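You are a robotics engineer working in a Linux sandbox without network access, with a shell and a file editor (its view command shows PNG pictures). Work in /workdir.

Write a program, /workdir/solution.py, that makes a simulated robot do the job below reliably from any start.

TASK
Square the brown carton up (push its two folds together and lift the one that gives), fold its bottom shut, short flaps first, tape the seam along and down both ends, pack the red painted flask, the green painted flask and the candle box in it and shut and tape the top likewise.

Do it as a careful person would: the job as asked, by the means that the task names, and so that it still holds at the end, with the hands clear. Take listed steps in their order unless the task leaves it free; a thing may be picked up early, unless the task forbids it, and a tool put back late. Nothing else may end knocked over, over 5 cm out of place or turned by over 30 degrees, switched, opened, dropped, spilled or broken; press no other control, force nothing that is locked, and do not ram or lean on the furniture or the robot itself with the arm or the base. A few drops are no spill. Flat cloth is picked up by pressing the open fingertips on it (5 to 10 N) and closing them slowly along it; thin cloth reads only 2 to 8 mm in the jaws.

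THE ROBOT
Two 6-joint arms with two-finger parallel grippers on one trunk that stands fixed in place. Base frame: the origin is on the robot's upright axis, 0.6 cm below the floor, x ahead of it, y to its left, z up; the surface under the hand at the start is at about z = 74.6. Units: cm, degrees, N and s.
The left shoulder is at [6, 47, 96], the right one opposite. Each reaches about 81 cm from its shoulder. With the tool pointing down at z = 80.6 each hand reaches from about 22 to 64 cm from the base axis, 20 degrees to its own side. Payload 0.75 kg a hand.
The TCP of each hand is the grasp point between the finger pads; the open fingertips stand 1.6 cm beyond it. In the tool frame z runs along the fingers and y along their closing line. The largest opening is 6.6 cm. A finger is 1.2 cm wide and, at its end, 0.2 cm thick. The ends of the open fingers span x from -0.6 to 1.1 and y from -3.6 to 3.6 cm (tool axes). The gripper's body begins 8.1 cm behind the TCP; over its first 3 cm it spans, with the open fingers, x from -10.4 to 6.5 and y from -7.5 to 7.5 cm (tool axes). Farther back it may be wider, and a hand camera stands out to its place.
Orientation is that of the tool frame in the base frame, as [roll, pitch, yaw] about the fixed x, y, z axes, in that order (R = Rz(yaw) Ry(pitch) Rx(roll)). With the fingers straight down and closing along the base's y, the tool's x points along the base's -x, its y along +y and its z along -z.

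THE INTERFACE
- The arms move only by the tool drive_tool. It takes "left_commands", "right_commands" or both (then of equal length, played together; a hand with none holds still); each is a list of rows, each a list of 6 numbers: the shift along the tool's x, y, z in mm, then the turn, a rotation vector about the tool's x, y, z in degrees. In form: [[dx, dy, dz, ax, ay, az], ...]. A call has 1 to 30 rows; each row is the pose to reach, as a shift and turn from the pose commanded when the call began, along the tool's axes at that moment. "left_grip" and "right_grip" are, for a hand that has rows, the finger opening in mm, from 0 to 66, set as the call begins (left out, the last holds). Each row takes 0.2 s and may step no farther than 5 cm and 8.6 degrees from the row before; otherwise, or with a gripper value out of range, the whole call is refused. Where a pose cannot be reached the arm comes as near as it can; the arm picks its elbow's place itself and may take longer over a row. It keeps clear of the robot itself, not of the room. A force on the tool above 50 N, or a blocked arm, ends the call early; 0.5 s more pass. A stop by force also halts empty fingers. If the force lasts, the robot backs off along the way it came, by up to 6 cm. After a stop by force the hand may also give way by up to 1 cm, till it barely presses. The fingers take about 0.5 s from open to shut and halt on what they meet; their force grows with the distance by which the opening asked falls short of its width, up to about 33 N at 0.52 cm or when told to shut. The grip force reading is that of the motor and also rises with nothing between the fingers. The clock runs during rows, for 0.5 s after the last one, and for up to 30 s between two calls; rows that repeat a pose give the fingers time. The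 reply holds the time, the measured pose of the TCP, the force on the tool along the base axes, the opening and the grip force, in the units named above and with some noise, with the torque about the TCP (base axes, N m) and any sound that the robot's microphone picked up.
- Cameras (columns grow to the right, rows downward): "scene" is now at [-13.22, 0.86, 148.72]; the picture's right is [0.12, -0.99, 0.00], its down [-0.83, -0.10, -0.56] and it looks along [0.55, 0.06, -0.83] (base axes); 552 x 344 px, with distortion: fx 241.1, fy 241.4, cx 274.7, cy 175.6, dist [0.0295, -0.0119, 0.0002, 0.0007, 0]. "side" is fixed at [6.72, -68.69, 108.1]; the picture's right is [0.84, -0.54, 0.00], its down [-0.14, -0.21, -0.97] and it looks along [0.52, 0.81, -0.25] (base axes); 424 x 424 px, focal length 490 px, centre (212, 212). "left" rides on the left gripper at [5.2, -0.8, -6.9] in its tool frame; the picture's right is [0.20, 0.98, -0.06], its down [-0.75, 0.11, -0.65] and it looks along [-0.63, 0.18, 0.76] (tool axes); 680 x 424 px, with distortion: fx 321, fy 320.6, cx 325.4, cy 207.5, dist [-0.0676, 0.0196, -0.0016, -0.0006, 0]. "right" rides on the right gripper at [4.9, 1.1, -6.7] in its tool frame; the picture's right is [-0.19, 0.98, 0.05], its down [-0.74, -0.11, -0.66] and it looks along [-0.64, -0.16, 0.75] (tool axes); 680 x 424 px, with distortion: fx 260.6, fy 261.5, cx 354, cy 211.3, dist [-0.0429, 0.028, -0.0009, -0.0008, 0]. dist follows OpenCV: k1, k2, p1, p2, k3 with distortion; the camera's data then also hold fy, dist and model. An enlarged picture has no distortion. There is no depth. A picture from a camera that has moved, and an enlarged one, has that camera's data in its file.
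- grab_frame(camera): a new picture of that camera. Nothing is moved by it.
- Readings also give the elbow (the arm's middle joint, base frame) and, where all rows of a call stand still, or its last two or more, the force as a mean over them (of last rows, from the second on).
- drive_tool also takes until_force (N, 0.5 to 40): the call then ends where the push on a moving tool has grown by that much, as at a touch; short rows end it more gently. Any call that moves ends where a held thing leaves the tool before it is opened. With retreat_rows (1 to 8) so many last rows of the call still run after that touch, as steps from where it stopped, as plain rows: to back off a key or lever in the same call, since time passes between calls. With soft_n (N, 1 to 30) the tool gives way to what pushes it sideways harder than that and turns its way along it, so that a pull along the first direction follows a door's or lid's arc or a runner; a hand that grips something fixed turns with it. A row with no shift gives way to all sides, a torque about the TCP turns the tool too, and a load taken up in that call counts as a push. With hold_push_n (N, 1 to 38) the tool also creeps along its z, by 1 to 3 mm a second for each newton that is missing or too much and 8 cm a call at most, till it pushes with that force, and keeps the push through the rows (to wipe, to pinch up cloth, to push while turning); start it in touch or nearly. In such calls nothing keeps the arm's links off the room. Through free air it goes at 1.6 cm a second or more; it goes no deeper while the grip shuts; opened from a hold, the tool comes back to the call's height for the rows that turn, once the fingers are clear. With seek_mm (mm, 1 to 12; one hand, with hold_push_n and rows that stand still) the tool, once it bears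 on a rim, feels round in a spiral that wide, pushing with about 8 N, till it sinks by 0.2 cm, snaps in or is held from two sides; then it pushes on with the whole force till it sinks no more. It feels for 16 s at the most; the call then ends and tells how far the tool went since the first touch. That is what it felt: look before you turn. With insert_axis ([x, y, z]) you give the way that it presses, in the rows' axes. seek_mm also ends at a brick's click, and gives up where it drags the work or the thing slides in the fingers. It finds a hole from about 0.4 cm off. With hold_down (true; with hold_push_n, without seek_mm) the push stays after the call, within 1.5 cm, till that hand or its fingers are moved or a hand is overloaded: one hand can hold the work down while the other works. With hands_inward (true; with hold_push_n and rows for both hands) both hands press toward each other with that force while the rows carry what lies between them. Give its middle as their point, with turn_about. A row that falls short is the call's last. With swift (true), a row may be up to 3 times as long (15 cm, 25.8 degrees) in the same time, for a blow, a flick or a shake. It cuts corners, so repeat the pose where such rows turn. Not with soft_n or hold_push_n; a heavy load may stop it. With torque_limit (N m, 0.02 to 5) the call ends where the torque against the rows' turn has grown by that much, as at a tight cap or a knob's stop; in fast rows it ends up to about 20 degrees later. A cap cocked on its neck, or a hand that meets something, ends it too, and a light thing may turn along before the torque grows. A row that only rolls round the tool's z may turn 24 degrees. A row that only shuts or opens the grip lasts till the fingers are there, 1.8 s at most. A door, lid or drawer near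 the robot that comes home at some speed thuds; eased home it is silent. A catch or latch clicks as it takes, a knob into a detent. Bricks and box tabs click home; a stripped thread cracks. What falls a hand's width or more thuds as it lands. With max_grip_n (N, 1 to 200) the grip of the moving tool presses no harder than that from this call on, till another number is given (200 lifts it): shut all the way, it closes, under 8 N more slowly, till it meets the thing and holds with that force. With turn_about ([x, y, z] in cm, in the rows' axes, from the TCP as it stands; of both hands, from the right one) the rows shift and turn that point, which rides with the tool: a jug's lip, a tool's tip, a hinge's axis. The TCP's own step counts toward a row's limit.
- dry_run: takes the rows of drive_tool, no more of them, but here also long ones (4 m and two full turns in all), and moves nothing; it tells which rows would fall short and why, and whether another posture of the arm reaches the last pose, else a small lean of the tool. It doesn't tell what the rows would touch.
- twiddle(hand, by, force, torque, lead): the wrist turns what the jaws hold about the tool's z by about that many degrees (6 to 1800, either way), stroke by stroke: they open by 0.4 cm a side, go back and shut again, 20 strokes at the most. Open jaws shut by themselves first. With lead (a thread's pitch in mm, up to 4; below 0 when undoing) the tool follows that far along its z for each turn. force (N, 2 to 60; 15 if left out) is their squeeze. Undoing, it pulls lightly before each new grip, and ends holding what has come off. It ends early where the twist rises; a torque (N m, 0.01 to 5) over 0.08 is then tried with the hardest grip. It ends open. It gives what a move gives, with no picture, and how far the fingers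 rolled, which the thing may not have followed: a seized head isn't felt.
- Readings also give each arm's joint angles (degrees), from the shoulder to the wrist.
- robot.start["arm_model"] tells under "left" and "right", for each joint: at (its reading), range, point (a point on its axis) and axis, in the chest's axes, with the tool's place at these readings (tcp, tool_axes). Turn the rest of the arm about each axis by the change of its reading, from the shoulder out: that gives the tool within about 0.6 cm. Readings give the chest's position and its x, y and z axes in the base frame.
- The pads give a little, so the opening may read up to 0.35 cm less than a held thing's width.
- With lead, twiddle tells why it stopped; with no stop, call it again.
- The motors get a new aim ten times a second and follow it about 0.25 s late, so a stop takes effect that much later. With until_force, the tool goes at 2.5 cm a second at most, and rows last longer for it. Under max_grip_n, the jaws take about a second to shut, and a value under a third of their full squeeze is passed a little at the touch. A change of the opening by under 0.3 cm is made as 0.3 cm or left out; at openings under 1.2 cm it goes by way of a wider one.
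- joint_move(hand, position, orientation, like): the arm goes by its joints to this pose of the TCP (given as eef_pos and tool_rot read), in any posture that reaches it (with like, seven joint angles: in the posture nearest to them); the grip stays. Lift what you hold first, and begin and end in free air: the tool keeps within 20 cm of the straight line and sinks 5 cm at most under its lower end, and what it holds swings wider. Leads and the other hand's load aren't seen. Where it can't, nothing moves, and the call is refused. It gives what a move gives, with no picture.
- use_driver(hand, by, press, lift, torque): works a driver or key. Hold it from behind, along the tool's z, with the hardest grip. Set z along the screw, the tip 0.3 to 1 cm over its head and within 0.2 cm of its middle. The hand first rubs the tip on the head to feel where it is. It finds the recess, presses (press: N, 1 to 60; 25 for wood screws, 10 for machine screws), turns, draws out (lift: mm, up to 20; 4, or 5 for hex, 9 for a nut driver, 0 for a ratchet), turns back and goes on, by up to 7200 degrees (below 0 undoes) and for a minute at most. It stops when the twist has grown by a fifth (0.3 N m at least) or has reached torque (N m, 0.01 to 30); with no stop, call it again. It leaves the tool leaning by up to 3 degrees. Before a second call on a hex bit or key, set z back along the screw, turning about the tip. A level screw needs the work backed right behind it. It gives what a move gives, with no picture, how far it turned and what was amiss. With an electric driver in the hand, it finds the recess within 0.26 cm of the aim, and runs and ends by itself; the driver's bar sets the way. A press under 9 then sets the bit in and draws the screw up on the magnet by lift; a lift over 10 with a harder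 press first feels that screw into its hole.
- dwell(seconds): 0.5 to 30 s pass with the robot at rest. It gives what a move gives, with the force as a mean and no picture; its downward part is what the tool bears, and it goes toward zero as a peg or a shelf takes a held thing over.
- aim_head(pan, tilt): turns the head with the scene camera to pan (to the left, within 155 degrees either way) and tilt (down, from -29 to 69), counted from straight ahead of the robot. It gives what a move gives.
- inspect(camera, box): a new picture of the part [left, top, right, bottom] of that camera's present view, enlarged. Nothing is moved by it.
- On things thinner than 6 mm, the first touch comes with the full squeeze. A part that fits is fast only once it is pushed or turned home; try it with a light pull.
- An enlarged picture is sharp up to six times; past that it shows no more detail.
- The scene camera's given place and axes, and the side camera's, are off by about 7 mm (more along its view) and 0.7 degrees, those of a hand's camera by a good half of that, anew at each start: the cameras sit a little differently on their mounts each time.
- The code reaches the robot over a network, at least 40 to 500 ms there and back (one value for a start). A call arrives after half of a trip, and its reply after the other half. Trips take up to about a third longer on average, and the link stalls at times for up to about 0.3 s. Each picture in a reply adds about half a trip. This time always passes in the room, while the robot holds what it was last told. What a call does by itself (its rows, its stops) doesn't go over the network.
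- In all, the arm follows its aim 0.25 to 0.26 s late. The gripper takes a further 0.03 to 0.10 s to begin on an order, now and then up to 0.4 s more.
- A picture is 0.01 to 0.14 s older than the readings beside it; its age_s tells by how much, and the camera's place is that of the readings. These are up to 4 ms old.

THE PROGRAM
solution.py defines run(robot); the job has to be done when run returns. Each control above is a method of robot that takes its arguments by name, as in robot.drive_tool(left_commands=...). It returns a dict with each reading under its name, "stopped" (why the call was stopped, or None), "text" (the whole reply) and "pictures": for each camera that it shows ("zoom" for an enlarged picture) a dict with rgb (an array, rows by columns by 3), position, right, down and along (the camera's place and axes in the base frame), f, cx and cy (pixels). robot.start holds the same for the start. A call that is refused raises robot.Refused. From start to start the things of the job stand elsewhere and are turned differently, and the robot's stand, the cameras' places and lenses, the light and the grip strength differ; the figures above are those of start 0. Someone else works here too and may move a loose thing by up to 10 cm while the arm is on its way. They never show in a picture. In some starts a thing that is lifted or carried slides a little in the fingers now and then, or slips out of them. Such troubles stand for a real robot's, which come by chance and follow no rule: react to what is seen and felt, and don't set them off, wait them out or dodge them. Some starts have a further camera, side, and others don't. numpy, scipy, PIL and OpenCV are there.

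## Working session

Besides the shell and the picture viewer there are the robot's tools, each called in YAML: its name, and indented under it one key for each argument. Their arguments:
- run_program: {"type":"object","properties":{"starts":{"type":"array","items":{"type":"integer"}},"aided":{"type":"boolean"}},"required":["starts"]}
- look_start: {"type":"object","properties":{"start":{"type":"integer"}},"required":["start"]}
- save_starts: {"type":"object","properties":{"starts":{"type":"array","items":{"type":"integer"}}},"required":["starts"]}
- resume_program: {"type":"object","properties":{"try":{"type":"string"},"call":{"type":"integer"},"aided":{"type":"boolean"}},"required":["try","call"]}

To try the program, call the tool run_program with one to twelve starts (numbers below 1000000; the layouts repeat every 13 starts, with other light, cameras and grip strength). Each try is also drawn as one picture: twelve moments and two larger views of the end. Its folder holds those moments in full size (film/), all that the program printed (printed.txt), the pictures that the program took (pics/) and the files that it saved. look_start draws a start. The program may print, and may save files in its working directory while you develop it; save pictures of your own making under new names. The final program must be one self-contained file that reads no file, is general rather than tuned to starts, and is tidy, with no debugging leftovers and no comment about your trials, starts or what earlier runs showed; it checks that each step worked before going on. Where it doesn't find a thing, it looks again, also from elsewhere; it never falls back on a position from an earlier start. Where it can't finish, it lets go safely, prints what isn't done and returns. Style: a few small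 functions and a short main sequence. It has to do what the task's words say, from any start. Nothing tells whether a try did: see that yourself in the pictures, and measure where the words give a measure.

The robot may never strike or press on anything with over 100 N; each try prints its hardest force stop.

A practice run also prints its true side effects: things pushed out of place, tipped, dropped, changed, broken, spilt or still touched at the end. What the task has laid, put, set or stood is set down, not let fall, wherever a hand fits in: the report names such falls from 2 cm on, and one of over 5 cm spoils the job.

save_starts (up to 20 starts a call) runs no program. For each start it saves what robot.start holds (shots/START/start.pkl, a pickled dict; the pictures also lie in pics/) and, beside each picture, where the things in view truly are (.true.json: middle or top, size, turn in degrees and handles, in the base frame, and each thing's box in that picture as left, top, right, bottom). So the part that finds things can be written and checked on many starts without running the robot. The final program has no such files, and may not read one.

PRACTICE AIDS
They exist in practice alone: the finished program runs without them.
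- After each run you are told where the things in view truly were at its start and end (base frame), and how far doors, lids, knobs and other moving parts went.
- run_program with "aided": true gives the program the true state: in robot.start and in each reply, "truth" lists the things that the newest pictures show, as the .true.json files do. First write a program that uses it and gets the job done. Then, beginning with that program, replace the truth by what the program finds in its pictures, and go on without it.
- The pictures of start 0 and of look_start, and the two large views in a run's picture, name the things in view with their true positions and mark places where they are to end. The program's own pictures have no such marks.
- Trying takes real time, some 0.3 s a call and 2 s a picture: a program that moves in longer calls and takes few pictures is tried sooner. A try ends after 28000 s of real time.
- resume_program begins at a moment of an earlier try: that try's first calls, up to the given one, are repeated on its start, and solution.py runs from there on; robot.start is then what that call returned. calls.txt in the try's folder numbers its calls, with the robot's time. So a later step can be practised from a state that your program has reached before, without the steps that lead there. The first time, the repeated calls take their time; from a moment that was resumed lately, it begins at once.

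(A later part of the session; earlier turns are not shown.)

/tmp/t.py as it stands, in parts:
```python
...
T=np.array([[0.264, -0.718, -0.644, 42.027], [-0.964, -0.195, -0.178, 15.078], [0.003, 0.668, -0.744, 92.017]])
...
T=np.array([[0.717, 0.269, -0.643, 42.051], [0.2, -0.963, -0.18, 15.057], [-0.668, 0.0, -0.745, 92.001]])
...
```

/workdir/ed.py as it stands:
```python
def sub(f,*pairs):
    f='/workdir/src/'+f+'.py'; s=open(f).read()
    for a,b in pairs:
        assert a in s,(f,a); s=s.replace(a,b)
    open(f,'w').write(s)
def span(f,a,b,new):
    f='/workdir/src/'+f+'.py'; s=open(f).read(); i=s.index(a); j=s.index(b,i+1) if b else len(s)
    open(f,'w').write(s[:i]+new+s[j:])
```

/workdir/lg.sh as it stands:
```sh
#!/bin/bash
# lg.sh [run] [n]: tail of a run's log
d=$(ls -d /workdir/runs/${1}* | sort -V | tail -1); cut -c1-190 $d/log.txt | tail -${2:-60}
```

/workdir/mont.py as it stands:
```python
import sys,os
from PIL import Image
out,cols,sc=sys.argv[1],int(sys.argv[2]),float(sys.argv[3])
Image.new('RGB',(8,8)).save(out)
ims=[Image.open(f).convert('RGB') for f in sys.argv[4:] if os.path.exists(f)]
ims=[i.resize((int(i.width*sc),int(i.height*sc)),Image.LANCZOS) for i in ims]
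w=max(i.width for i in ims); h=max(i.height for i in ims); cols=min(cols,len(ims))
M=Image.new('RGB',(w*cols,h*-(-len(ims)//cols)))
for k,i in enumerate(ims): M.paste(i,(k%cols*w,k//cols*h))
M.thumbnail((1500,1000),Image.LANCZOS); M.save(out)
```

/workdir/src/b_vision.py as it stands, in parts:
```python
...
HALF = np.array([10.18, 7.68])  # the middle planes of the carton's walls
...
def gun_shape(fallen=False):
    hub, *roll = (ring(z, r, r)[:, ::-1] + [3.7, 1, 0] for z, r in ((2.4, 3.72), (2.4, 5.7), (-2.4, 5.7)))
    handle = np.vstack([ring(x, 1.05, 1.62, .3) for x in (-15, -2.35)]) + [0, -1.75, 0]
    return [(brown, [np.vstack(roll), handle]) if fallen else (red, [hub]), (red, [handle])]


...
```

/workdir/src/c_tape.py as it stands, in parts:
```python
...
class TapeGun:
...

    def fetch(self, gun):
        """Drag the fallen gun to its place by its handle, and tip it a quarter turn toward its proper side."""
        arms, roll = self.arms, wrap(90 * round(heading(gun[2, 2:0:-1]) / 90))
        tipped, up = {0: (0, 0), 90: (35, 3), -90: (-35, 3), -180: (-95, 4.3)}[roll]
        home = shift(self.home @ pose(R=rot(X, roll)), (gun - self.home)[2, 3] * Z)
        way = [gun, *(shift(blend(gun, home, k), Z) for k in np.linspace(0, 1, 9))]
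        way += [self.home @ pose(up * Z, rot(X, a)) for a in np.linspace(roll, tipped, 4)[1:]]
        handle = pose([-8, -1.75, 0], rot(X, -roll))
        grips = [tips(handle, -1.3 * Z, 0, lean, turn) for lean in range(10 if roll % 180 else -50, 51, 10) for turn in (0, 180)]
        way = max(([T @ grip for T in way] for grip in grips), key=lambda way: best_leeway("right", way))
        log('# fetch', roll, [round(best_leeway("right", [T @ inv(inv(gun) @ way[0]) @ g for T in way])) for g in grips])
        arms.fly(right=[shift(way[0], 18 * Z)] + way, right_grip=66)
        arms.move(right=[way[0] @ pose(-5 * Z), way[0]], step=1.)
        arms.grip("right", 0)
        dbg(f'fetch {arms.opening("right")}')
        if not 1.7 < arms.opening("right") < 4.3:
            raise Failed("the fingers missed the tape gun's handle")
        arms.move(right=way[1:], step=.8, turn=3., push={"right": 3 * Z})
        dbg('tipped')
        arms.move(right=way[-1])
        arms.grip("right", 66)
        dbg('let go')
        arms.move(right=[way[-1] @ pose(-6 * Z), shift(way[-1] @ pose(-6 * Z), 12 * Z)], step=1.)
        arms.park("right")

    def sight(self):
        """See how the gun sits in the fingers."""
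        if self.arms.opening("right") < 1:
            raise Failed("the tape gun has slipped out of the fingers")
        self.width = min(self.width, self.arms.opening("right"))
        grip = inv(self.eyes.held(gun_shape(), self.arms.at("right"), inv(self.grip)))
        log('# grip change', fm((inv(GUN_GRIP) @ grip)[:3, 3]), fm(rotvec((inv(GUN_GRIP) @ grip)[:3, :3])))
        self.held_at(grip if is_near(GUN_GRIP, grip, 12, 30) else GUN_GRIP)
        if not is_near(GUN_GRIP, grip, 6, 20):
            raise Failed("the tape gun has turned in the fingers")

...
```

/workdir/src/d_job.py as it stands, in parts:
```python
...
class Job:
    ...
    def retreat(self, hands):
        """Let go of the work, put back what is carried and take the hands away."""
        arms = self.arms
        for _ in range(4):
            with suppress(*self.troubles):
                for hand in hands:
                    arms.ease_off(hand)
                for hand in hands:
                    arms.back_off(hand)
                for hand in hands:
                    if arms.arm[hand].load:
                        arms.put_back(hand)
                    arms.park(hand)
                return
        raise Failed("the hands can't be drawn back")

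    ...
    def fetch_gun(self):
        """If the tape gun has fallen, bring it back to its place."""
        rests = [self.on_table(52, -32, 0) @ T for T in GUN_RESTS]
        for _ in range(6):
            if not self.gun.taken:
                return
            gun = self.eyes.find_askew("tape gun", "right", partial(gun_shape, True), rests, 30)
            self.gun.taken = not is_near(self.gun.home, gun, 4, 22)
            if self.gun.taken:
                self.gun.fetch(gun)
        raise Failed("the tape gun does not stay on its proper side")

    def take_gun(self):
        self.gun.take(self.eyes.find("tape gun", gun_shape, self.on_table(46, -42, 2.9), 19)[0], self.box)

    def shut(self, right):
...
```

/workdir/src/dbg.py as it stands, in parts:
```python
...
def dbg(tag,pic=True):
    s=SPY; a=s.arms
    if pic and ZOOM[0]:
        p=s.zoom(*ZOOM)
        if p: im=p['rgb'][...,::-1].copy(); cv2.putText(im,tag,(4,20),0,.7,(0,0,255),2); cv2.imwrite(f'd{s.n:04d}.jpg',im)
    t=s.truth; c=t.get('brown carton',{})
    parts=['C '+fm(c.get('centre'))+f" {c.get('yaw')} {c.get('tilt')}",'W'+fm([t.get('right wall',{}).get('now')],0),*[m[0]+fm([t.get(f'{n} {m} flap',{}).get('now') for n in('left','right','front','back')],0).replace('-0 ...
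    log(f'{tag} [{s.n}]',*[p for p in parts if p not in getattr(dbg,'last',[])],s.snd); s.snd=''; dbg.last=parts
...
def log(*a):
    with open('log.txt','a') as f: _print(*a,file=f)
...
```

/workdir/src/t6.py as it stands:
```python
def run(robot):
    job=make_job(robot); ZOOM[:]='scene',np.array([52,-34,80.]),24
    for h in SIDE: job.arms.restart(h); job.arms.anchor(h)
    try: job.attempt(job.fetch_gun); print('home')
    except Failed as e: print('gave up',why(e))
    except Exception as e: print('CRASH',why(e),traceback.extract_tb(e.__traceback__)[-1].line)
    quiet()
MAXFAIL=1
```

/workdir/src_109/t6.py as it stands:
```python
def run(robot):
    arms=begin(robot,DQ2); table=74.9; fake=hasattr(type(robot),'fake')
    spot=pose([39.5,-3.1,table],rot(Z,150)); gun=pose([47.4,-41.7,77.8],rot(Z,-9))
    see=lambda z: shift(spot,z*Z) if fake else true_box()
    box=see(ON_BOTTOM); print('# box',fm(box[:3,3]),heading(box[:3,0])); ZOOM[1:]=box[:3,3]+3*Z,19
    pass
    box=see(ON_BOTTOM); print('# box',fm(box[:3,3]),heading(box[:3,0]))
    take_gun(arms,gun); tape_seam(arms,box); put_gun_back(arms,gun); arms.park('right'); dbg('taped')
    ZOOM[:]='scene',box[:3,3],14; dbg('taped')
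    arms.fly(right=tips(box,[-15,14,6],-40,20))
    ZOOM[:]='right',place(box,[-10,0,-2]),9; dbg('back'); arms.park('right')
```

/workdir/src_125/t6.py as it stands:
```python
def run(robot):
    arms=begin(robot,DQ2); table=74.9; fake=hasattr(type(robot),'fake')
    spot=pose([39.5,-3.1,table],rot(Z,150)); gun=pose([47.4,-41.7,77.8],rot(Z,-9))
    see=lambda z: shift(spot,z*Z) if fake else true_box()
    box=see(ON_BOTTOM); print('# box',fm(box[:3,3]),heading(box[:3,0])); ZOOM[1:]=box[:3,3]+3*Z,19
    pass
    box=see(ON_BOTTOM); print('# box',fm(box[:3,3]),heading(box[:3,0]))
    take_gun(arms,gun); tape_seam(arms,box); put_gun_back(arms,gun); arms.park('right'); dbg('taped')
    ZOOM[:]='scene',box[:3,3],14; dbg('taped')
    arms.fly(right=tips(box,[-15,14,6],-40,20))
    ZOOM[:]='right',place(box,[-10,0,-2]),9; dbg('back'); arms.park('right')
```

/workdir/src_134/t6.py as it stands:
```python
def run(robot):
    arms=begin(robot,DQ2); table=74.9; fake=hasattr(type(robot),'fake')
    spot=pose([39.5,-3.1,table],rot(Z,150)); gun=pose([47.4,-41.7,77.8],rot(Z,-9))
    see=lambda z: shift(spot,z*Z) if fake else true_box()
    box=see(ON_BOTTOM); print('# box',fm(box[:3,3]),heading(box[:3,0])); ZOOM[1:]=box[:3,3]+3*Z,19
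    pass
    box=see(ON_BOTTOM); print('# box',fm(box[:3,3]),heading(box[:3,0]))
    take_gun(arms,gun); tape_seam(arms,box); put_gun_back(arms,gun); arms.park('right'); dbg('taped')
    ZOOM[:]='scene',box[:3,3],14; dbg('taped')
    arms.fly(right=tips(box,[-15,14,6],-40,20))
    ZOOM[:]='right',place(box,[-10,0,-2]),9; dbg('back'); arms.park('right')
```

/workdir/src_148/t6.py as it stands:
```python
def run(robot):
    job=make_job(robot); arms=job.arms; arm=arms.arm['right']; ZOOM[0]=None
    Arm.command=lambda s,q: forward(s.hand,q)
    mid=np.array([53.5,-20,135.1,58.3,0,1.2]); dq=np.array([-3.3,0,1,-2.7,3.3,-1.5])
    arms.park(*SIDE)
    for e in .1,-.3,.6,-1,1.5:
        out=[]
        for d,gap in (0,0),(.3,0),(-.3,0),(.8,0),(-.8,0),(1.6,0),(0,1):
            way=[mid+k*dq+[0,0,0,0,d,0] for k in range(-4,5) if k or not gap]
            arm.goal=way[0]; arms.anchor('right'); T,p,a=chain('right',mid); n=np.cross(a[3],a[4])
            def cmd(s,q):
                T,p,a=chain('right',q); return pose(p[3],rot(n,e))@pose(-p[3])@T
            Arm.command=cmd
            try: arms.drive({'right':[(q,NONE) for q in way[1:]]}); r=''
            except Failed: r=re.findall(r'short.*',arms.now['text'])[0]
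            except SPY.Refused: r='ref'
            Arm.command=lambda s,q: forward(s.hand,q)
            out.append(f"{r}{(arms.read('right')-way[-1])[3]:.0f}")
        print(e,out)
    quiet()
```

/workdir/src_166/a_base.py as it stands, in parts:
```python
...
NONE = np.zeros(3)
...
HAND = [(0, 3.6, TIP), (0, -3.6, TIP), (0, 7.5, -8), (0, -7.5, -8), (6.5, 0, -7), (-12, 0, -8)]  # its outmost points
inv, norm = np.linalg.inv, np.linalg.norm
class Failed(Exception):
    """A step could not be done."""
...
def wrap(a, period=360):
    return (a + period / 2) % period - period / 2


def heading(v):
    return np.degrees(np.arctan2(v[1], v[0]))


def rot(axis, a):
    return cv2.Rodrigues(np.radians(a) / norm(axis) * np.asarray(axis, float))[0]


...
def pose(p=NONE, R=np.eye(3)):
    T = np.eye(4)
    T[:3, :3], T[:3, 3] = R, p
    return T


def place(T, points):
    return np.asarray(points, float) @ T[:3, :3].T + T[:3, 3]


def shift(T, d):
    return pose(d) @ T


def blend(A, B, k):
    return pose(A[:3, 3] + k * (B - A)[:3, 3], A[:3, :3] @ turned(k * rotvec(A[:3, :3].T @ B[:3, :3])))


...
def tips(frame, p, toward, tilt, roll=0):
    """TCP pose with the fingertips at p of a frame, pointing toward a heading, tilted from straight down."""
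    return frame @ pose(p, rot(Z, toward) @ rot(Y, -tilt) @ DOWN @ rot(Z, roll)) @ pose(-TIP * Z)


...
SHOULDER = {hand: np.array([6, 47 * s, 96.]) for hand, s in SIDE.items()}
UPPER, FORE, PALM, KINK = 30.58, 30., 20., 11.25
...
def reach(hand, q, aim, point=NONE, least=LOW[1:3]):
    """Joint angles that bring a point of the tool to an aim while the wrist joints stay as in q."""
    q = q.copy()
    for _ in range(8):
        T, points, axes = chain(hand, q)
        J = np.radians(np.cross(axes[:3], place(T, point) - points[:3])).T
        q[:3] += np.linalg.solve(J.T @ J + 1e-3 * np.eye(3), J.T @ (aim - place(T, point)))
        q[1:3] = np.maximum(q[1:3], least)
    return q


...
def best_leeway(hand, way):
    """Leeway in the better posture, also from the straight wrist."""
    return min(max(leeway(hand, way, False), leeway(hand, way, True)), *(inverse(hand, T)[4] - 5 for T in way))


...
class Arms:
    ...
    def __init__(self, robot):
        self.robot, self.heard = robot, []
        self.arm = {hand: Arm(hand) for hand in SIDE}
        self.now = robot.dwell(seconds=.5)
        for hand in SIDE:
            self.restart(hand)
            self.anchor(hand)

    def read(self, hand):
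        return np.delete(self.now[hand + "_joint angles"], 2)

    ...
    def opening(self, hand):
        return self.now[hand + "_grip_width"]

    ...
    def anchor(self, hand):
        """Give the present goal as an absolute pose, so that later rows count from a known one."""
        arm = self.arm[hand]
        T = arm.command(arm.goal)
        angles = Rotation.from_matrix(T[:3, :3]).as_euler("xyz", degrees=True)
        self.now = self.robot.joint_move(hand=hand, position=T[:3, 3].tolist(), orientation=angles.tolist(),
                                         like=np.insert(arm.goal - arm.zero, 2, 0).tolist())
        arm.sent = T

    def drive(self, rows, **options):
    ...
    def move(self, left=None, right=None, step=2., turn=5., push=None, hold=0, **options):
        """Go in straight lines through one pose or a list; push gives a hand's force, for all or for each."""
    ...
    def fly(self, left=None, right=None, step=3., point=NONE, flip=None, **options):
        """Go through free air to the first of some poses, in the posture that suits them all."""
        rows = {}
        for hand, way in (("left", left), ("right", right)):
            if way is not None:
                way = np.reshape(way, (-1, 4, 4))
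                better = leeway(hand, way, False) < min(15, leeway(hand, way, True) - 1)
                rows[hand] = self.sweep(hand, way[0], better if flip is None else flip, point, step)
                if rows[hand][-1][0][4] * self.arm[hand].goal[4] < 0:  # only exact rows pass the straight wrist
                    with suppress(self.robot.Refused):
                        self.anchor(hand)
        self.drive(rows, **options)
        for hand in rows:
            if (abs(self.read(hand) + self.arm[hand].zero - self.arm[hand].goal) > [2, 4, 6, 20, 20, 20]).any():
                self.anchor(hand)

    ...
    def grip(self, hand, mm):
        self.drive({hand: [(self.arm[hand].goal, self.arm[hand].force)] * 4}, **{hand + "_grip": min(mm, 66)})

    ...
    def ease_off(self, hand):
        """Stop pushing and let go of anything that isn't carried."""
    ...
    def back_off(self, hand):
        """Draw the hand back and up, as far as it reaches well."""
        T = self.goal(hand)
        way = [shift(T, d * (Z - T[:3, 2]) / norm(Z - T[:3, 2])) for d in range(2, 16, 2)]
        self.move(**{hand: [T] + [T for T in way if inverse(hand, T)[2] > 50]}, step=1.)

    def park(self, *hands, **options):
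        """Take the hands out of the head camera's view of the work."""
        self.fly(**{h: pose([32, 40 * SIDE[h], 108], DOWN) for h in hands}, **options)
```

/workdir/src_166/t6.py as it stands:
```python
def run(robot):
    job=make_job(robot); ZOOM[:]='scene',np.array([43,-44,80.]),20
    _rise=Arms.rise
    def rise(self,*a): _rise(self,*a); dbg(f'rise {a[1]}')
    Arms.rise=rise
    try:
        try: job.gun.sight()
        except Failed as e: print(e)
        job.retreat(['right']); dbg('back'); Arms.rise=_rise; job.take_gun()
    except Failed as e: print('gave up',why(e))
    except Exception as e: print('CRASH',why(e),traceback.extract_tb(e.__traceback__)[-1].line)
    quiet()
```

View /tmp/a.png

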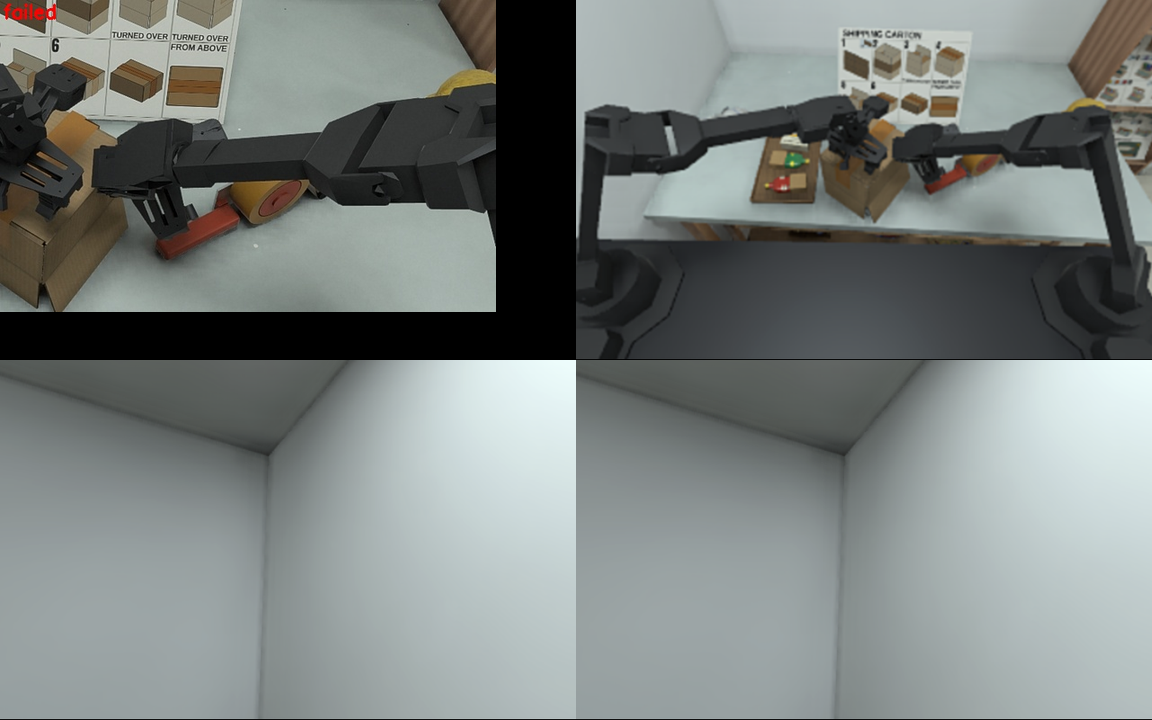

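```bash
cd /workdir && python3 - <<'E'
exec(open('ed.py').read())
span('c_tape',"    def fetch(self, gun):","        arms.fly(right=[shift(way[0], 18 * Z)]",'''    def fetch(self, gun, box):
        """Drag the fallen gun to its place by its handle, and tip it a quarter turn toward its proper side."""
        def ease(way):
            outside = abs(place(inv(box) @ way[0], HAND + [(0, 0, -PALM - 4)])) - [*HALF, 99]
            return min(best_leeway("right", way), 3 * outside.max(1).min())

        arms, roll = self.arms, wrap(90 * round(heading(gun[2, 2:0:-1]) / 90))
        tipped, up = {0: (0, 0), 90: (35, 3), -90: (-35, 3), -180: (-95, 4.3)}[roll]
        home = shift(self.home @ pose(R=rot(X, roll)), (gun - self.home)[2, 3] * Z)
        way = [gun, *(shift(blend(gun, home, k), Z) for k in np.linspace(0, 1, 9))]
        way += [self.home @ pose(up * Z, rot(X, a)) for a in np.linspace(roll, tipped, 4)[1:]]
        handle = pose([-8, -1.75, 0], rot(X, -roll))
        leans = range(-20 if roll % 180 else -50, 51, 10)
        grips = [tips(handle, -1.3 * Z, 0, lean, turn) for lean in leans for turn in (0, 180)]
        log('# fetch', roll, [round(ease([T @ g for T in way])) for g in grips])
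        way = max(([T @ grip for T in way] for grip in grips), key=ease)
''')
sub('d_job',("self.gun.fetch(gun)","self.gun.fetch(gun, self.box)"),
("""        for _ in range(4):
            with suppress(*self.troubles):
                for hand in hands:
                    arms.ease_off(hand)
                for hand in hands:
                    arms.back_off(hand)
""","""        for backing in hands, hands, (), ():
            with suppress(*self.troubles):
                for hand in hands:
                    arms.ease_off(hand)
                for hand in backing:
                    arms.back_off(hand)
"""),
("""    def take_gun(self):
""","""    def take_gun(self):
        self.fetch_gun()
"""))
sub('a_base',("""        self.now = self.robot.joint_move(hand=hand, position=T[:3, 3].tolist(), orientation=angles.tolist(),
                                         like=np.insert(arm.goal - arm.zero, 2, 0).tolist())
        arm.sent = T
""","""        with suppress(self.robot.Refused):
            self.now = self.robot.joint_move(hand=hand, position=T[:3, 3].tolist(), orientation=angles.tolist(),
                                             like=np.insert(arm.goal - arm.zero, 2, 0).tolist())
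            arm.sent = T
"""),("""                    with suppress(self.robot.Refused):
                        self.anchor(hand)
""","""                    self.anchor(hand)
"""))
E
grep -n "anchor" src/[a-f]_*.py; sed -i 's/    try: job.attempt/    job.retreat(tuple(SIDE))\n    try: job.attempt/' src/t6.py; ./mk.sh src/t6.py 168_start168 59
```

```text
src/a_base.py:191:            self.anchor(hand)
src/a_base.py:220:    def anchor(self, hand):
src/a_base.py:295:                    self.anchor(hand)
src/a_base.py:299:                self.anchor(hand)
src/a_base.py:333:        self.anchor(hand)
```

resume_program:
  try: "166_start168"
  call: 218
  aided: true

```text
start 168: the program ran to its end; ended at 619 s after 25 calls; force stops 0; side effects: none; picture: runs/171_start168/film.png
truly, at the start (base frame, cm): brown carton middle [44.7, -6.1, 73.2], turned -109.0 degrees; red painted flask middle [39.6, 21.5, 75.0], turned 97.0 degrees; brown carton inside top [41.0, -4.8, 80.8], turned -109.0 degrees; green painted flask middle [48.5, 21.8, 75.0], turned -93.0 degrees; candle box middle [56.3, 21.0, 74.9], turned 81.0 degrees; brown carton back wall middle [39.7, -20.2, 74.1], turned to 178.0 degrees (shut 90.0, open 0.0); brown carton back bottom flap middle [31.8, -17.4, 74.1], turned to 0.0 degrees (shut 90.0, open 0.0); brown carton left wall middle [45.6, -3.7, 73.8], turned to 2.0 degrees (shut 90.0, open 0.0); brown carton front bottom flap middle [36.8, -3.3, 73.2], turned to 0.0 degrees (shut 90.0, open 0.0); brown carton left bottom flap middle [38.0, -1.1, 73.8], turned to 0.0 degrees (shut 90.0, open 0.0); brown carton back top flap middle [47.7, -23.0, 74.1], turned to 0.0 degrees (shut 90.0, open 0.0); brown carton front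 top flap middle [52.6, -8.9, 73.2], turned to 0.0 degrees (shut 90.0, open 0.0); brown carton left top flap middle [53.1, -6.4, 73.8], turned to 0.0 degrees (shut 90.0, open 0.0); order tray middle [47.0, 22.2, 73.8], turned -90.0 degrees; red tape gun middle [44.5, -45.8, 75.9], turned -10.0 degrees; leaflet middle [76.8, -13.4, 86.3], turned -92.0 degrees
truly, at the end (base frame, cm): brown carton middle [44.9, 1.7, 85.1], turned 144.0 degrees; red painted flask middle [39.6, 21.5, 75.0], turned 97.0 degrees; brown carton inside top [40.4, -4.5, 89.1], turned 144.0 degrees; green painted flask middle [48.5, 21.8, 75.0], turned -93.0 degrees; candle box middle [56.3, 21.0, 74.9], turned 81.0 degrees; order tray middle [47.0, 22.2, 73.8], turned -90.0 degrees
truly, parts that move: brown carton back wall turns from 90 (shut) to 0 (open) degrees: 178 at the start, 92.1 to 178 on the way, 92.1 at the end; brown carton back bottom flap turns from 90 (shut) to 0 (open) degrees: 0 at the start, 0 to 90.3 on the way, 90.3 at the end; brown carton left wall turns from 90 (shut) to 0 (open) degrees: 2 at the start, 2 to 87.9 on the way, 87.9 at the end; brown carton front bottom flap turns from 90 (shut) to 0 (open) degrees: 0 at the start, 0 to 90.3 on the way, 90.3 at the end; brown carton left bottom flap turns from 90 (shut) to 0 (open) degrees: 0 at the start, 0 to 90 on the way, 90 at the end; brown carton back top flap turns from 90 (shut) to 0 (open) degrees: 0 at the start, 0 to 1 on the way, 1 at the end; brown carton front top flap turns from 90 (shut) to 0 (open) degrees: 0 at the start, 0 to 0 on the way, 0 at the end; brown carton left top flap turns from 90 (shut) to 0 (open) degrees: 0 at the start, 0 to 0 on the way, 0 at the end
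CRASH 81 attempt>fetch_gun>fetch>ease>inv 0-dimensional array given. Array must be at least two-dimensional raise LinAlgError('%d-dimensional array given. Array must be '
```

```bash
cd /workdir && sed -i 's/    job.retreat(tuple(SIDE))/    job.box=shift(job.spot,ON_FLAPS*Z); job.retreat(tuple(SIDE))/' src/t6.py; ./mk.sh src/t6.py 168_start168 59
```

```text
(no output)
```

resume_program:
  try: "166_start168"
  call: 218
  aided: true

```text
start 168: the program ran to its end; ended at 696 s after 47 calls; force stops 0; side effects: none; picture: runs/172_start168/film.png
truly, at the start (base frame, cm): brown carton middle [44.7, -6.1, 73.2], turned -109.0 degrees; red painted flask middle [39.6, 21.5, 75.0], turned 97.0 degrees; brown carton inside top [41.0, -4.8, 80.8], turned -109.0 degrees; green painted flask middle [48.5, 21.8, 75.0], turned -93.0 degrees; candle box middle [56.3, 21.0, 74.9], turned 81.0 degrees; brown carton back wall middle [39.7, -20.2, 74.1], turned to 178.0 degrees (shut 90.0, open 0.0); brown carton back bottom flap middle [31.8, -17.4, 74.1], turned to 0.0 degrees (shut 90.0, open 0.0); brown carton left wall middle [45.6, -3.7, 73.8], turned to 2.0 degrees (shut 90.0, open 0.0); brown carton front bottom flap middle [36.8, -3.3, 73.2], turned to 0.0 degrees (shut 90.0, open 0.0); brown carton left bottom flap middle [38.0, -1.1, 73.8], turned to 0.0 degrees (shut 90.0, open 0.0); brown carton back top flap middle [47.7, -23.0, 74.1], turned to 0.0 degrees (shut 90.0, open 0.0); brown carton front top flap middle [52.6, -8.9, 73.2], turned to 0.0 degrees (shut 90.0, open 0.0); brown carton left top flap middle [53.1, -6.4, 73.8], turned to 0.0 degrees (shut 90.0, open 0.0); order tray middle [47.0, 22.2, 73.8], turned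 -90.0 degrees; red tape gun middle [44.5, -45.8, 75.9], turned -10.0 degrees; leaflet middle [76.8, -13.4, 86.3], turned -92.0 degrees
truly, at the end (base frame, cm): brown carton middle [44.9, 1.7, 85.1], turned 144.0 degrees; red painted flask middle [39.6, 21.5, 75.0], turned 97.0 degrees; brown carton inside top [40.4, -4.5, 89.1], turned 144.0 degrees; green painted flask middle [48.5, 21.8, 75.0], turned -93.0 degrees; candle box middle [56.3, 21.0, 74.9], turned 81.0 degrees; order tray middle [47.0, 22.2, 73.8], turned -90.0 degrees
truly, parts that move: brown carton back wall turns from 90 (shut) to 0 (open) degrees: 178 at the start, 92.1 to 178 on the way, 92.1 at the end; brown carton back bottom flap turns from 90 (shut) to 0 (open) degrees: 0 at the start, 0 to 90.3 on the way, 90.3 at the end; brown carton left wall turns from 90 (shut) to 0 (open) degrees: 2 at the start, 2 to 87.9 on the way, 87.9 at the end; brown carton front bottom flap turns from 90 (shut) to 0 (open) degrees: 0 at the start, 0 to 90.3 on the way, 90.3 at the end; brown carton left bottom flap turns from 90 (shut) to 0 (open) degrees: 0 at the start, 0 to 90 on the way, 90 at the end; brown carton back top flap turns from 90 (shut) to 0 (open) degrees: 0 at the start, 0 to 0.9 on the way, 0.9 at the end; brown carton front top flap turns from 90 (shut) to 0 (open) degrees: 0 at the start, 0 to 0 on the way, 0 at the end; brown carton left top flap turns from 90 (shut) to 0 (open) degrees: 0 at the start, 0 to 0 on the way, 0 at the end
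home
```

```bash
cd /workdir && ./lg.sh 172 | grep -v jm; python3 mont.py /tmp/a.png 3 0.8 $(ls runs/172_start168/d*.jpg | grep -v a.jpg); ./mk.sh src/t6.py 168_start167 59
```

```text
# askew tape gun [81] 45.1,-33.3,77.1 h-63 pitch 6 roll 91 true 45.7,-33.0,77.6 above 0.21,0.82,0.33,0.14 fits 0.62,0.85,0.67,0.58
# fetch 90.0 [21, 4, 21, 6, 16, 11, 12, 10, 2, 2, 4, 4, 1, 1, -1, -1]
fetch 3.4 [85] C 44.9,1.7,85.1 144.0 90 W88 b90,90,90,90 t0,0,-,1 l-0.1,-0.0,0.1 r2.0,0.1,2.0  
tipped [88] l-0.1,0.0,0.1 r0.3,0.1,0.1 
let go [91] r0.2,0.1,-0.1 
# askew tape gun [103] 42.7,-47.1,75.8 h-6 pitch -0 roll -2 true 43.5,-46.8,75.9 above 0.70,0.31,0.32,0.40 fits 0.66,0.36,0.24,0.58
home
```

View /tmp/a.png

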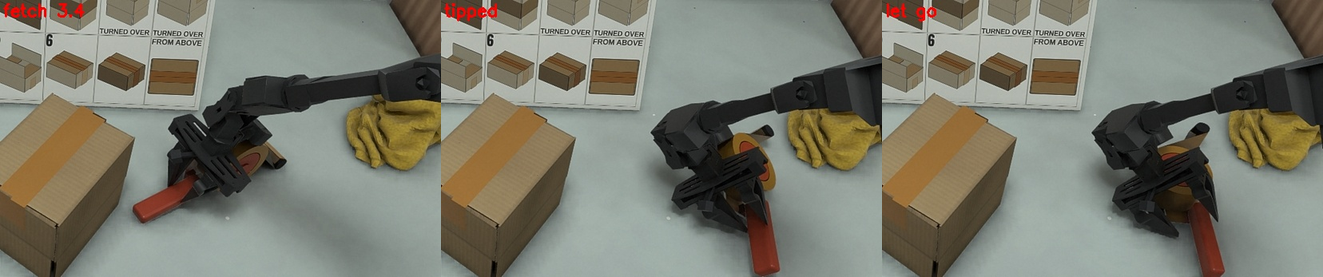

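resume_program:
  try: "166_start167"
  call: 226
  aided: true

```text
start 167: the program ran to its end; ended at 732 s after 49 calls; force stops 0; side effects: none; picture: runs/173_start167/film.png
truly, at the start (base frame, cm): red painted flask middle [42.8, 31.7, 76.0], turned 88.0 degrees; brown carton inside top [36.4, -4.2, 81.7], turned -57.0 degrees; green painted flask middle [34.8, 27.9, 76.0], turned 94.0 degrees; candle box middle [49.9, 33.0, 76.0], turned 89.0 degrees; brown carton left bottom flap middle [31.7, -4.3, 74.7], turned to 0.0 degrees (shut 90.0, open 0.0); brown carton left wall middle [38.4, 0.0, 74.7], turned to 2.0 degrees (shut 90.0, open 0.0); brown carton front bottom flap middle [32.7, -6.6, 74.1], turned to 0.0 degrees (shut 90.0, open 0.0); brown carton left top flap middle [45.1, 4.3, 74.7], turned to 0.0 degrees (shut 90.0, open 0.0); brown carton front top flap middle [46.8, 2.4, 74.1], turned to 0.0 degrees (shut 90.0, open 0.0); order tray middle [42.7, 29.9, 74.7], turned -87.0 degrees; brown carton back bottom flap middle [40.8, -19.2, 75.0], turned to 0.0 degrees (shut 90.0, open 0.0); brown carton back wall middle [47.8, -14.7, 75.0], turned to 178.0 degrees (shut 90.0, open 0.0); brown carton right bottom flap middle [42.4, -21.2, 74.3], turned to -0.0 degrees (shut 90.0, open 0.0); brown carton back top flap middle [54.9, -10.2, 75.0], turned to 0.0 degrees (shut 90.0, open 0.0); brown carton right top flap middle [55.9, -12.6, 74.3], turned to -0.0 degrees (shut 90.0, open 0.0); checked cloth middle [56.2, 57.1, 75.9], its own corners [[62.9, 57.8, 77.0], [62.9, 50.2, 74.0], [63.2, 52.2, 76.8], [50.5, 67.2, 74.0]], 22% lying open
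truly, at the end (base frame, cm): brown carton middle [44.4, 1.4, 86.0], turned 142.0 degrees; red painted flask middle [42.8, 31.7, 76.0], turned 88.0 degrees; green painted flask middle [34.8, 27.9, 76.0], turned 94.0 degrees; candle box middle [49.9, 33.0, 76.0], turned 89.0 degrees; order tray middle [42.7, 29.9, 74.7], turned -87.0 degrees; brown carton right wall middle [31.7, 1.5, 86.0], turned to 89.9 degrees (shut 90.0, open 0.0); brown carton right bottom flap middle [34.7, -0.8, 90.4], turned to 87.1 degrees (shut 90.0, open 0.0); checked cloth middle [56.2, 57.1, 75.9], its own corners [[62.9, 57.8, 77.0], [62.9, 50.2, 74.0], [63.2, 52.2, 76.8], [50.5, 67.2, 74.0]], 22% lying open; brown carton front bottom flap middle [42.6, -1.0, 93.0], turned to 51.6 degrees (shut 90.0, open 0.0)
truly, parts that move: brown carton left bottom flap turns from 90 (shut) to 0 (open) degrees: 0 at the start, 0 to 87.1 on the way, 87.1 at the end; brown carton left wall turns from 90 (shut) to 0 (open) degrees: 2 at the start, 2 to 89.9 on the way, 89.9 at the end; brown carton front bottom flap turns from 90 (shut) to 0 (open) degrees: 0 at the start, 0 to 51.6 on the way, 51.6 at the end; brown carton left top flap turns from 90 (shut) to 0 (open) degrees: 0 at the start, 0 to 0.9 on the way, 0.9 at the end; brown carton front top flap turns from 90 (shut) to 0 (open) degrees: 0 at the start, 0 to 0 on the way, 0 at the end; brown carton back bottom flap turns from 90 (shut) to 0 (open) degrees: 0 at the start, 0 to 51.6 on the way, 51.6 at the end; brown carton back wall turns from 90 (shut) to 0 (open) degrees: 178 at the start, 90.1 to 178 on the way, 90.1 at the end; brown carton right bottom flap turns from 90 (shut) to 0 (open) degrees: -0 at the start, -0 to 87.1 on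 the way, 87.1 at the end
FAILED 86 fetch_gun>fetch the fingers missed the tape gun's handle
Trying again at 674 s: the fingers missed the tape gun's handle.
FAILED 104 fetch_gun>fetch>fly>sweep the place is out of reach
CRASH 105 attempt>failed too many if failed.n>MAXFAIL: raise RuntimeError('too many')
```

```bash
cd /workdir && ./lg.sh 173 | grep -v jm; python3 mont.py /tmp/a.png 1 0.8 runs/173_start167/d*a.jpg; python3 mont.py /tmp/b.png 3 0.8 $(ls runs/173_start167/d*.jpg | grep -v a.jpg)
```

```text
# askew tape gun [82] 71.1,-35.4,77.0 h-165 pitch 3 roll -179 true 70.3,-35.7,76.6 above 0.33,0.21,0.28,0.56 fits 0.38,0.18,0.17,0.49
# fetch -180.0 [0, -14, -11, -11, -9, -9, -9, -9, -9, -99, -9, -99, -9, -99, -9, -99, -16, -99, -24, -99, -32, -99]
# LIMIT right 8,71,40,9,24,163 jump 6 attempt return step()
fetch 0.0 [86] C 44.4,1.4,86.0 142.0 90 W90 b87,87,52,52 t1,-,-,0 l-0.0,0.0,0.1 r1.6,0.0,6.0  
FAILED 86 fetch_gun>fetch the fingers missed the tape gun's handle
failed [87] 
Trying again at 674 s: the fingers missed the tape gun's handle.
# askew tape gun [104] 76.3,-34.5,76.6 h-166 pitch -3 roll 179 true 75.2,-34.9,76.6 above 0.30,0.14,0.29,0.54 fits 0.33,0.08,0.20,0.45
# fetch -180.0 [-14, -14, -12, -12, -10, -10, -9, -9, -9, -9, -9, -9, -9, -99, -9, -99, -11, -99, -19, -99, -28, -99]
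FAILED 104 fetch_gun>fetch>fly>sweep the place is out of reach
failed [105] l-0.1,-0.0,0.1 r-0.1,-0.2,0.1 
CRASH 105 attempt>failed too many if failed.n>MAXFAIL: raise RuntimeError('too many')
```

View /tmp/a.png

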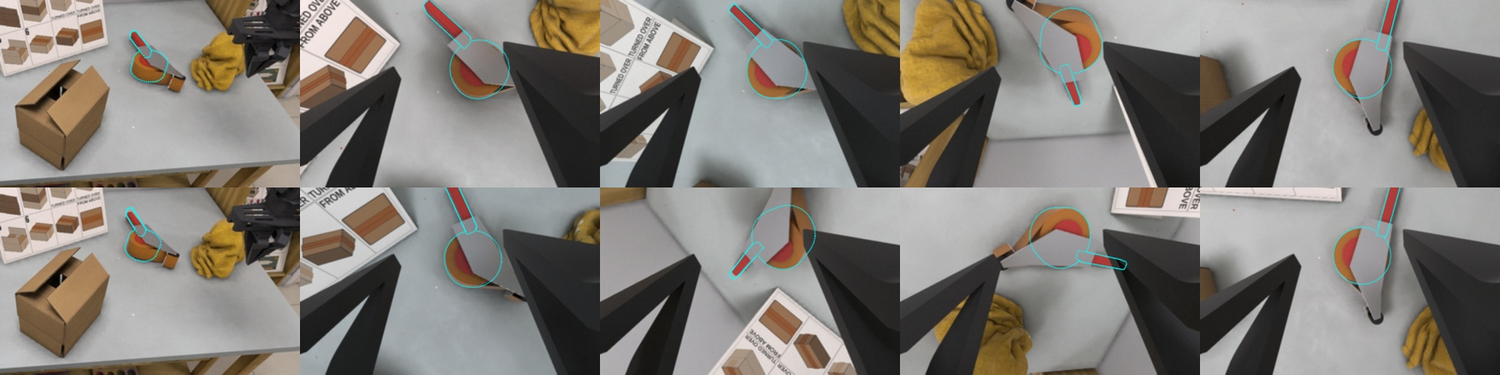

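View /tmp/b.png

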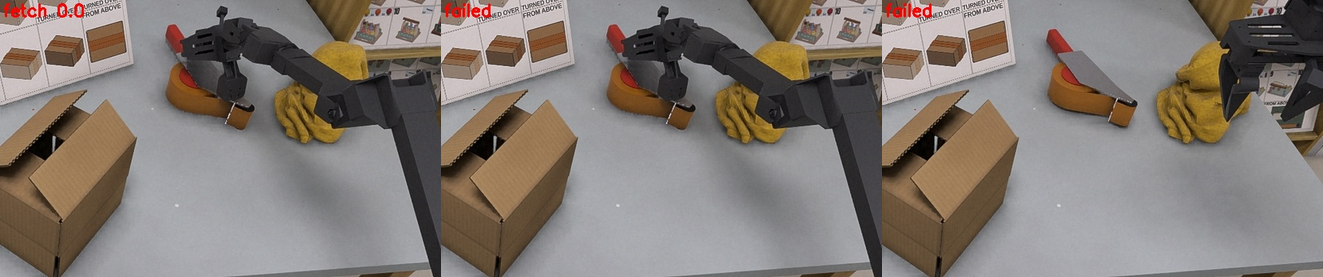

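```bash
cd /workdir && cat src/c_square.py | sed -n 1,60p; grep -n "def " src/c_steps.py
```

```text
# ---------------------------------------------------------------- squaring up

FLAT = .62  # the middle of the flat carton over the table


def lying(shear):
    """Middle of the carton in the frame that it had when flat, once it is opened by shear."""
    return pose([7.5 * (cosd(shear) - 1), 0, 7.5 * (sind(shear) - sind(2))])


def lying_shape(shear, up=0.):
    return [(brown, place(lying(shear), carton(shear)) + up * Z)]


def roomy_place(eyes, flat):
    """A pose near by for the flat carton, square to the robot and with room for the fingers at both folds."""
    view = eyes.scene(flat[:3, 3], 30)
    busy = np.float32(np.nan_to_num(brown(view)) + green(view) > .5)
    cv2.fillConvexPoly(busy, cv2.convexHull(np.int32(view.project(place(flat, 1.03 * np.vstack(carton(2)))))), 0)
    needs = np.vstack([block(np.linspace(-a, a, 50), np.linspace(-b, b, 12), [0]) for a, b in ((18, 12.5), (23.5, 5))])
    wish = np.array([np.clip(flat[0, 3] - 2, 40, 42), -12, flat[2, 3]])

    def at(change):
        return pose(wish + change * [1, 1, 0], rot(Z, change[2] - 90))

    def cost(change):
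        return np.nansum(sample(busy, view.project(place(at(change), needs)))) + norm(change / [2, 3, 8])**2

    return at(min(block(range(-1, 7), range(-8, 9), range(-15, 16, 5)), key=cost))


def slide_flat(arms, flat, goal):
    """Drag the flat carton over the table under the fingertips of both hands."""
    def hands(frame, up=0.):
        return tips(frame, [-13, -5, .25 + up], 40, 13), tips(frame, [12, -5, .4 + up], 110, lean)

    lean = np.interp(flat[0, 3], [38, 52], [-22, 0])  # near the shoulder, fingers that point ahead would dig in
    press = {"left": -5 * Z, "right": -4 * Z}
    arms.fly(*zip(hands(flat, 8), hands(goal)), left_grip=50, right_grip=50)
    arms.move(*hands(flat, 1))
    arms.move(*hands(flat), push=press, step=.5)
    arms.move(*zip(*(hands(blend(flat, goal, k)) for k in (.25, .5, .75, 1))), push=press, step=.7)
    dbg('slid')
    arms.move(*zip(hands(goal), hands(goal, 2)), step=.7)
    arms.move(*hands(goal, 10))
    arms.park(*SIDE)


def at_folds(flat, first, hook, a, gap=(0, 0), up=(0, 0)):
    """Both hands' poses with the carton opened from first to a; a right fingertip reaches by hook below its fold."""
    advance = (flat[1, 3] + 19) * ramp(a, max(first, 68), 92)  # away from the tray, as the left hand leans lower
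    frame = flat @ pose([advance - 18.2, 0, -FLAT])
    tilt, lean = np.interp(a, [45, 90], [25, 45]), 12 + 3.5 * hook
    r = 2.4 if first > 5 else 0  # up the wall, since fingertips in the crease get wedged as it nears square
    stop = [r * cosd(a) - BOARD * sind(a) - .6 * cosd(tilt) - gap[0], 0, .1 + r * sind(a) + up[0]]
    fold = np.array([20 + 15 * cosd(a) + gap[1], 0, BOARD + 15 * sind(a) + up[1]])
    fold -= [hook * min(cosd(a) / sind(a) - .2, .25), 0, hook] + 3.3 * rot(Y, lean)[:, 0]
    return tips(frame, stop, 0, tilt), tips(frame, fold, 180, lean, 90)

7:def flap_axes(side, a):
12:def on_flap(side, a, r, off=BOARD / 2):
18:def on_near_flap(box, a, off=.6, up=0, r=5., aside=-1):
23:def on_far_flap(box, a, off=BOARD / 2, up=0):
29:def bend_short_flaps(arms, box, near, far, rest, **spot):
37:def crease_short_flaps(arms, box):
51:def hold_short_flaps(arms, box):
61:def brace(box, s, tilt, a=90, off=BOARD / 2):
67:def straddle(box, s, up=0., a=90):
72:def pinch(box, a=0, s=3., slant=30):
79:def take_flap(arms, hand, way, approach=None):
89:def leave_flap(arms, hand):
94:def drag_box(arms, box, goal):
102:def crease_left_flap(arms, box):
116:def fold_long_flaps(arms, box, splay):
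118:    def left(*angle):
121:    def right(a, away=0):
154:def hold_down(arms, T):
159:def lift_left(arms, box):
164:def spin(arms, box, goal):
168:    def hands(frame, gap=0., z=-3):
182:def roll_over(arms, start, end):
184:    def hands(frame, a, gap=0, up=0):
188:    def carry(way, step, grip=.88):
208:def stand_up(arms, tube, spot):
232:def splay_flap(arms, box):
234:    def right(a, off=-.6, up=0):
250:def hold_item(item, down=0., roll=0):
256:def handiest(box, ways):
258:    def room(T):
264:def gap_beside(item, y, others):
271:def draw_aside(arms, box, flask, by):
285:def way_to_item(box, item, width, gap, side):
295:def grip_item(arms, way, width):
317:def put_item(arms, box, s, z, roll):
319:    def at(s, z, roll, aside=0.):
342:def is_inside(arms, eyes, box, colour):
```

```bash
cd /workdir && python3 - <<'E'
exec(open('ed.py').read())
span('c_tape',"    def fetch(self, gun, box):","    def sight(self):",'''    def ways_back(self, gun, free):
        """TCP ways that drag the fallen gun to a free spot, turn it, and then tip it up a quarter or take it home."""
        roll = wrap(90 * round(heading(gun[2, 2:0:-1]) / 90))
        tipped, up = {0: (0, 0), 90: (35, 3), -90: (-35, 3), -180: (-95, 4.3)}[roll]
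        spot, R = [*free[:2], gun[2, 3] + 1], self.home[:3, :3]
        way = [gun, *(blend(pose(spot, gun[:3, :3]), pose(spot, R @ rot(X, roll)), k) for k in np.linspace(0, 1, 9))]
        way += [pose(free + up * Z, R @ rot(X, a)) for a in np.linspace(roll, tipped, 4)[1:]] if roll else [self.home]
        handle = pose([-8, -1.75, 0], rot(X, -roll))
        return [[tips(T @ handle, -1.3 * Z, 0, lean, turn) for T in way]
                for lean in range(0 if roll % 180 else -20, 41, 10) for turn in (0, 180)]

    def draw_near(self, gun, free):
        """Drag the gun toward a free spot with the fingertips on its roll."""
        arms, roll = self.arms, place(gun, gun_shape(True)[0][1][0])
        top = np.array([*roll.mean(0)[:2], roll[:, 2].max()])
        first, last = (tips(pose(p), NONE, heading(p - SHOULDER["right"]), np.interp(p[0], [45, 76], [5, 40]))
                       for p in (top, np.array([*free[:2], top[2]])))
        arms.fly(right=[shift(first, 15 * Z), last], right_grip=15)
        arms.move(right=[shift(first, Z), first, last, last, shift(last, 8 * Z)], step=.7,
                  push={"right": [NONE, -8 * Z, -8 * Z, NONE]})
        dbg('drawn')

    def fetch(self, gun, box):
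        """Bring the fallen gun a step nearer to lying in its place."""
        def ease(way):
            outside = abs(place(inv(box) @ way[0], HAND + [(0, 0, -PALM - 4)])) - [*HALF, 99]
            return min(best_leeway("right", way), 3 * outside.max(1).min())

        arms, free = self.arms, np.array([44, -35, self.home[2, 3]])
        way = max(self.ways_back(gun, free), key=ease)
        log('# fetch', [round(ease(w)) for w in self.ways_back(gun, free)])
        if ease(way) < 6 and norm(gun[:3, 3] - free) > 8:
            return self.draw_near(gun, free)
        arms.fly(right=[shift(way[0], 18 * Z)] + way, right_grip=66)
        arms.move(right=[way[0] @ pose(-5 * Z), way[0]], step=1.)
        arms.grip("right", 0)
        dbg(f'fetch {arms.opening("right")}')
        if not 1.7 < arms.opening("right") < 4.3:
            raise Failed("the fingers missed the tape gun's handle")
        arms.move(right=way[1:], step=.8, turn=3., push={"right": 3 * Z})
        dbg('tipped')
        arms.move(right=way[-1])
        arms.grip("right", 66)
        dbg('let go')
        arms.move(right=[way[-1] @ pose(-6 * Z), shift(way[-1] @ pose(-6 * Z), 12 * Z)], step=1.)

''')
sub('d_job',("""                self.gun.fetch(gun, self.box)
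""","""                self.gun.fetch(gun, self.box)
                self.arms.park("right")
"""),("for _ in range(6):\n            if not self.gun.taken","for _ in range(8):\n            if not self.gun.taken"))
E
./mk.sh src/t6.py 168_start167 59
```

```text
(no output)
```

resume_program:
  try: "166_start167"
  call: 226
  aided: true

```text
start 167: the program ran to its end; ended at 847 s after 91 calls; force stops 0; side effects: none; picture: runs/174_start167/film.png
truly, at the start (base frame, cm): red painted flask middle [42.8, 31.7, 76.0], turned 88.0 degrees; brown carton inside top [36.4, -4.2, 81.7], turned -57.0 degrees; green painted flask middle [34.8, 27.9, 76.0], turned 94.0 degrees; candle box middle [49.9, 33.0, 76.0], turned 89.0 degrees; brown carton left bottom flap middle [31.7, -4.3, 74.7], turned to 0.0 degrees (shut 90.0, open 0.0); brown carton left wall middle [38.4, 0.0, 74.7], turned to 2.0 degrees (shut 90.0, open 0.0); brown carton front bottom flap middle [32.7, -6.6, 74.1], turned to 0.0 degrees (shut 90.0, open 0.0); brown carton left top flap middle [45.1, 4.3, 74.7], turned to 0.0 degrees (shut 90.0, open 0.0); brown carton front top flap middle [46.8, 2.4, 74.1], turned to 0.0 degrees (shut 90.0, open 0.0); order tray middle [42.7, 29.9, 74.7], turned -87.0 degrees; brown carton back bottom flap middle [40.8, -19.2, 75.0], turned to 0.0 degrees (shut 90.0, open 0.0); brown carton back wall middle [47.8, -14.7, 75.0], turned to 178.0 degrees (shut 90.0, open 0.0); brown carton right bottom flap middle [42.4, -21.2, 74.3], turned to -0.0 degrees (shut 90.0, open 0.0); brown carton back top flap middle [54.9, -10.2, 75.0], turned to 0.0 degrees (shut 90.0, open 0.0); brown carton right top flap middle [55.9, -12.6,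 74.3], turned to -0.0 degrees (shut 90.0, open 0.0); checked cloth middle [56.2, 57.1, 75.9], its own corners [[62.9, 57.8, 77.0], [62.9, 50.2, 74.0], [63.2, 52.2, 76.8], [50.5, 67.2, 74.0]], 22% lying open
truly, at the end (base frame, cm): brown carton middle [44.4, 1.4, 86.0], turned 142.0 degrees; red painted flask middle [42.8, 31.7, 76.0], turned 88.0 degrees; green painted flask middle [34.8, 27.9, 76.0], turned 94.0 degrees; candle box middle [49.9, 33.0, 76.0], turned 89.0 degrees; red tape gun middle [41.7, -36.0, 78.7], turned 7.0 degrees; brown carton back wall middle [35.1, -10.8, 86.0], turned to 90.1 degrees (shut 90.0, open 0.0); brown carton back bottom flap middle [36.9, -8.4, 93.0], turned to 51.6 degrees (shut 90.0, open 0.0); brown carton back top flap middle [35.1, -10.8, 77.7], turned to 0.2 degrees (shut 90.0, open 0.0); order tray middle [42.7, 29.9, 74.7], turned -87.0 degrees; brown carton left bottom flap middle [44.8, -8.6, 90.4], turned to 87.1 degrees (shut 90.0, open 0.0); brown carton left wall middle [47.8, -10.9, 86.0], turned to 89.9 degrees (shut 90.0, open 0.0); brown carton right bottom flap middle [34.7, -0.8, 90.4], turned to 87.1 degrees (shut 90.0, open 0.0); brown carton left top flap middle [47.8, -10.9, 78.1], turned to 0.9 degrees (shut 90.0, open 0.0); brown carton right wall middle [31.7, 1.5, 86.0], turned to 89.9 degrees (shut 90.0, open 0.0); brown carton front bottom flap middle [42.6, -1.0, 93.0], turned to 51.6 degrees (shut 90.0, open 0.0); checked cloth middle [56.2, 57.1, 75.9], its own corners [[62.9, 57.8, 77.0], [62.9, 50.2, 74.0], [63.2, 52.2, 76.8], [50.5, 67.2, 74.0]], 22% lying open
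truly, parts that move: brown carton left bottom flap turns from 90 (shut) to 0 (open) degrees: 0 at the start, 0 to 87.1 on the way, 87.1 at the end; brown carton left wall turns from 90 (shut) to 0 (open) degrees: 2 at the start, 2 to 89.9 on the way, 89.9 at the end; brown carton front bottom flap turns from 90 (shut) to 0 (open) degrees: 0 at the start, 0 to 51.6 on the way, 51.6 at the end; brown carton left top flap turns from 90 (shut) to 0 (open) degrees: 0 at the start, 0 to 0.9 on the way, 0.9 at the end; brown carton front top flap turns from 90 (shut) to 0 (open) degrees: 0 at the start, 0 to 0.5 on the way, 0.5 at the end; brown carton back bottom flap turns from 90 (shut) to 0 (open) degrees: 0 at the start, 0 to 51.6 on the way, 51.6 at the end; brown carton back wall turns from 90 (shut) to 0 (open) degrees: 178 at the start, 90.1 to 178 on the way, 90.1 at the end; brown carton right bottom flap turns from 90 (shut) to 0 (open) degrees: -0 at the start, -0 to 87.1 on the way, 87.1 at the end
  TXT 126 right hand out of reach, : row 13 (row 13: the arm would meet the robot's body; short by 0.6 cm and 0.0 degrees)
FAILED 126 fetch_gun>fetch>move>drive>drive the place is out of reach
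gave up 149 attempt>retreat the hands can't be drawn back
```

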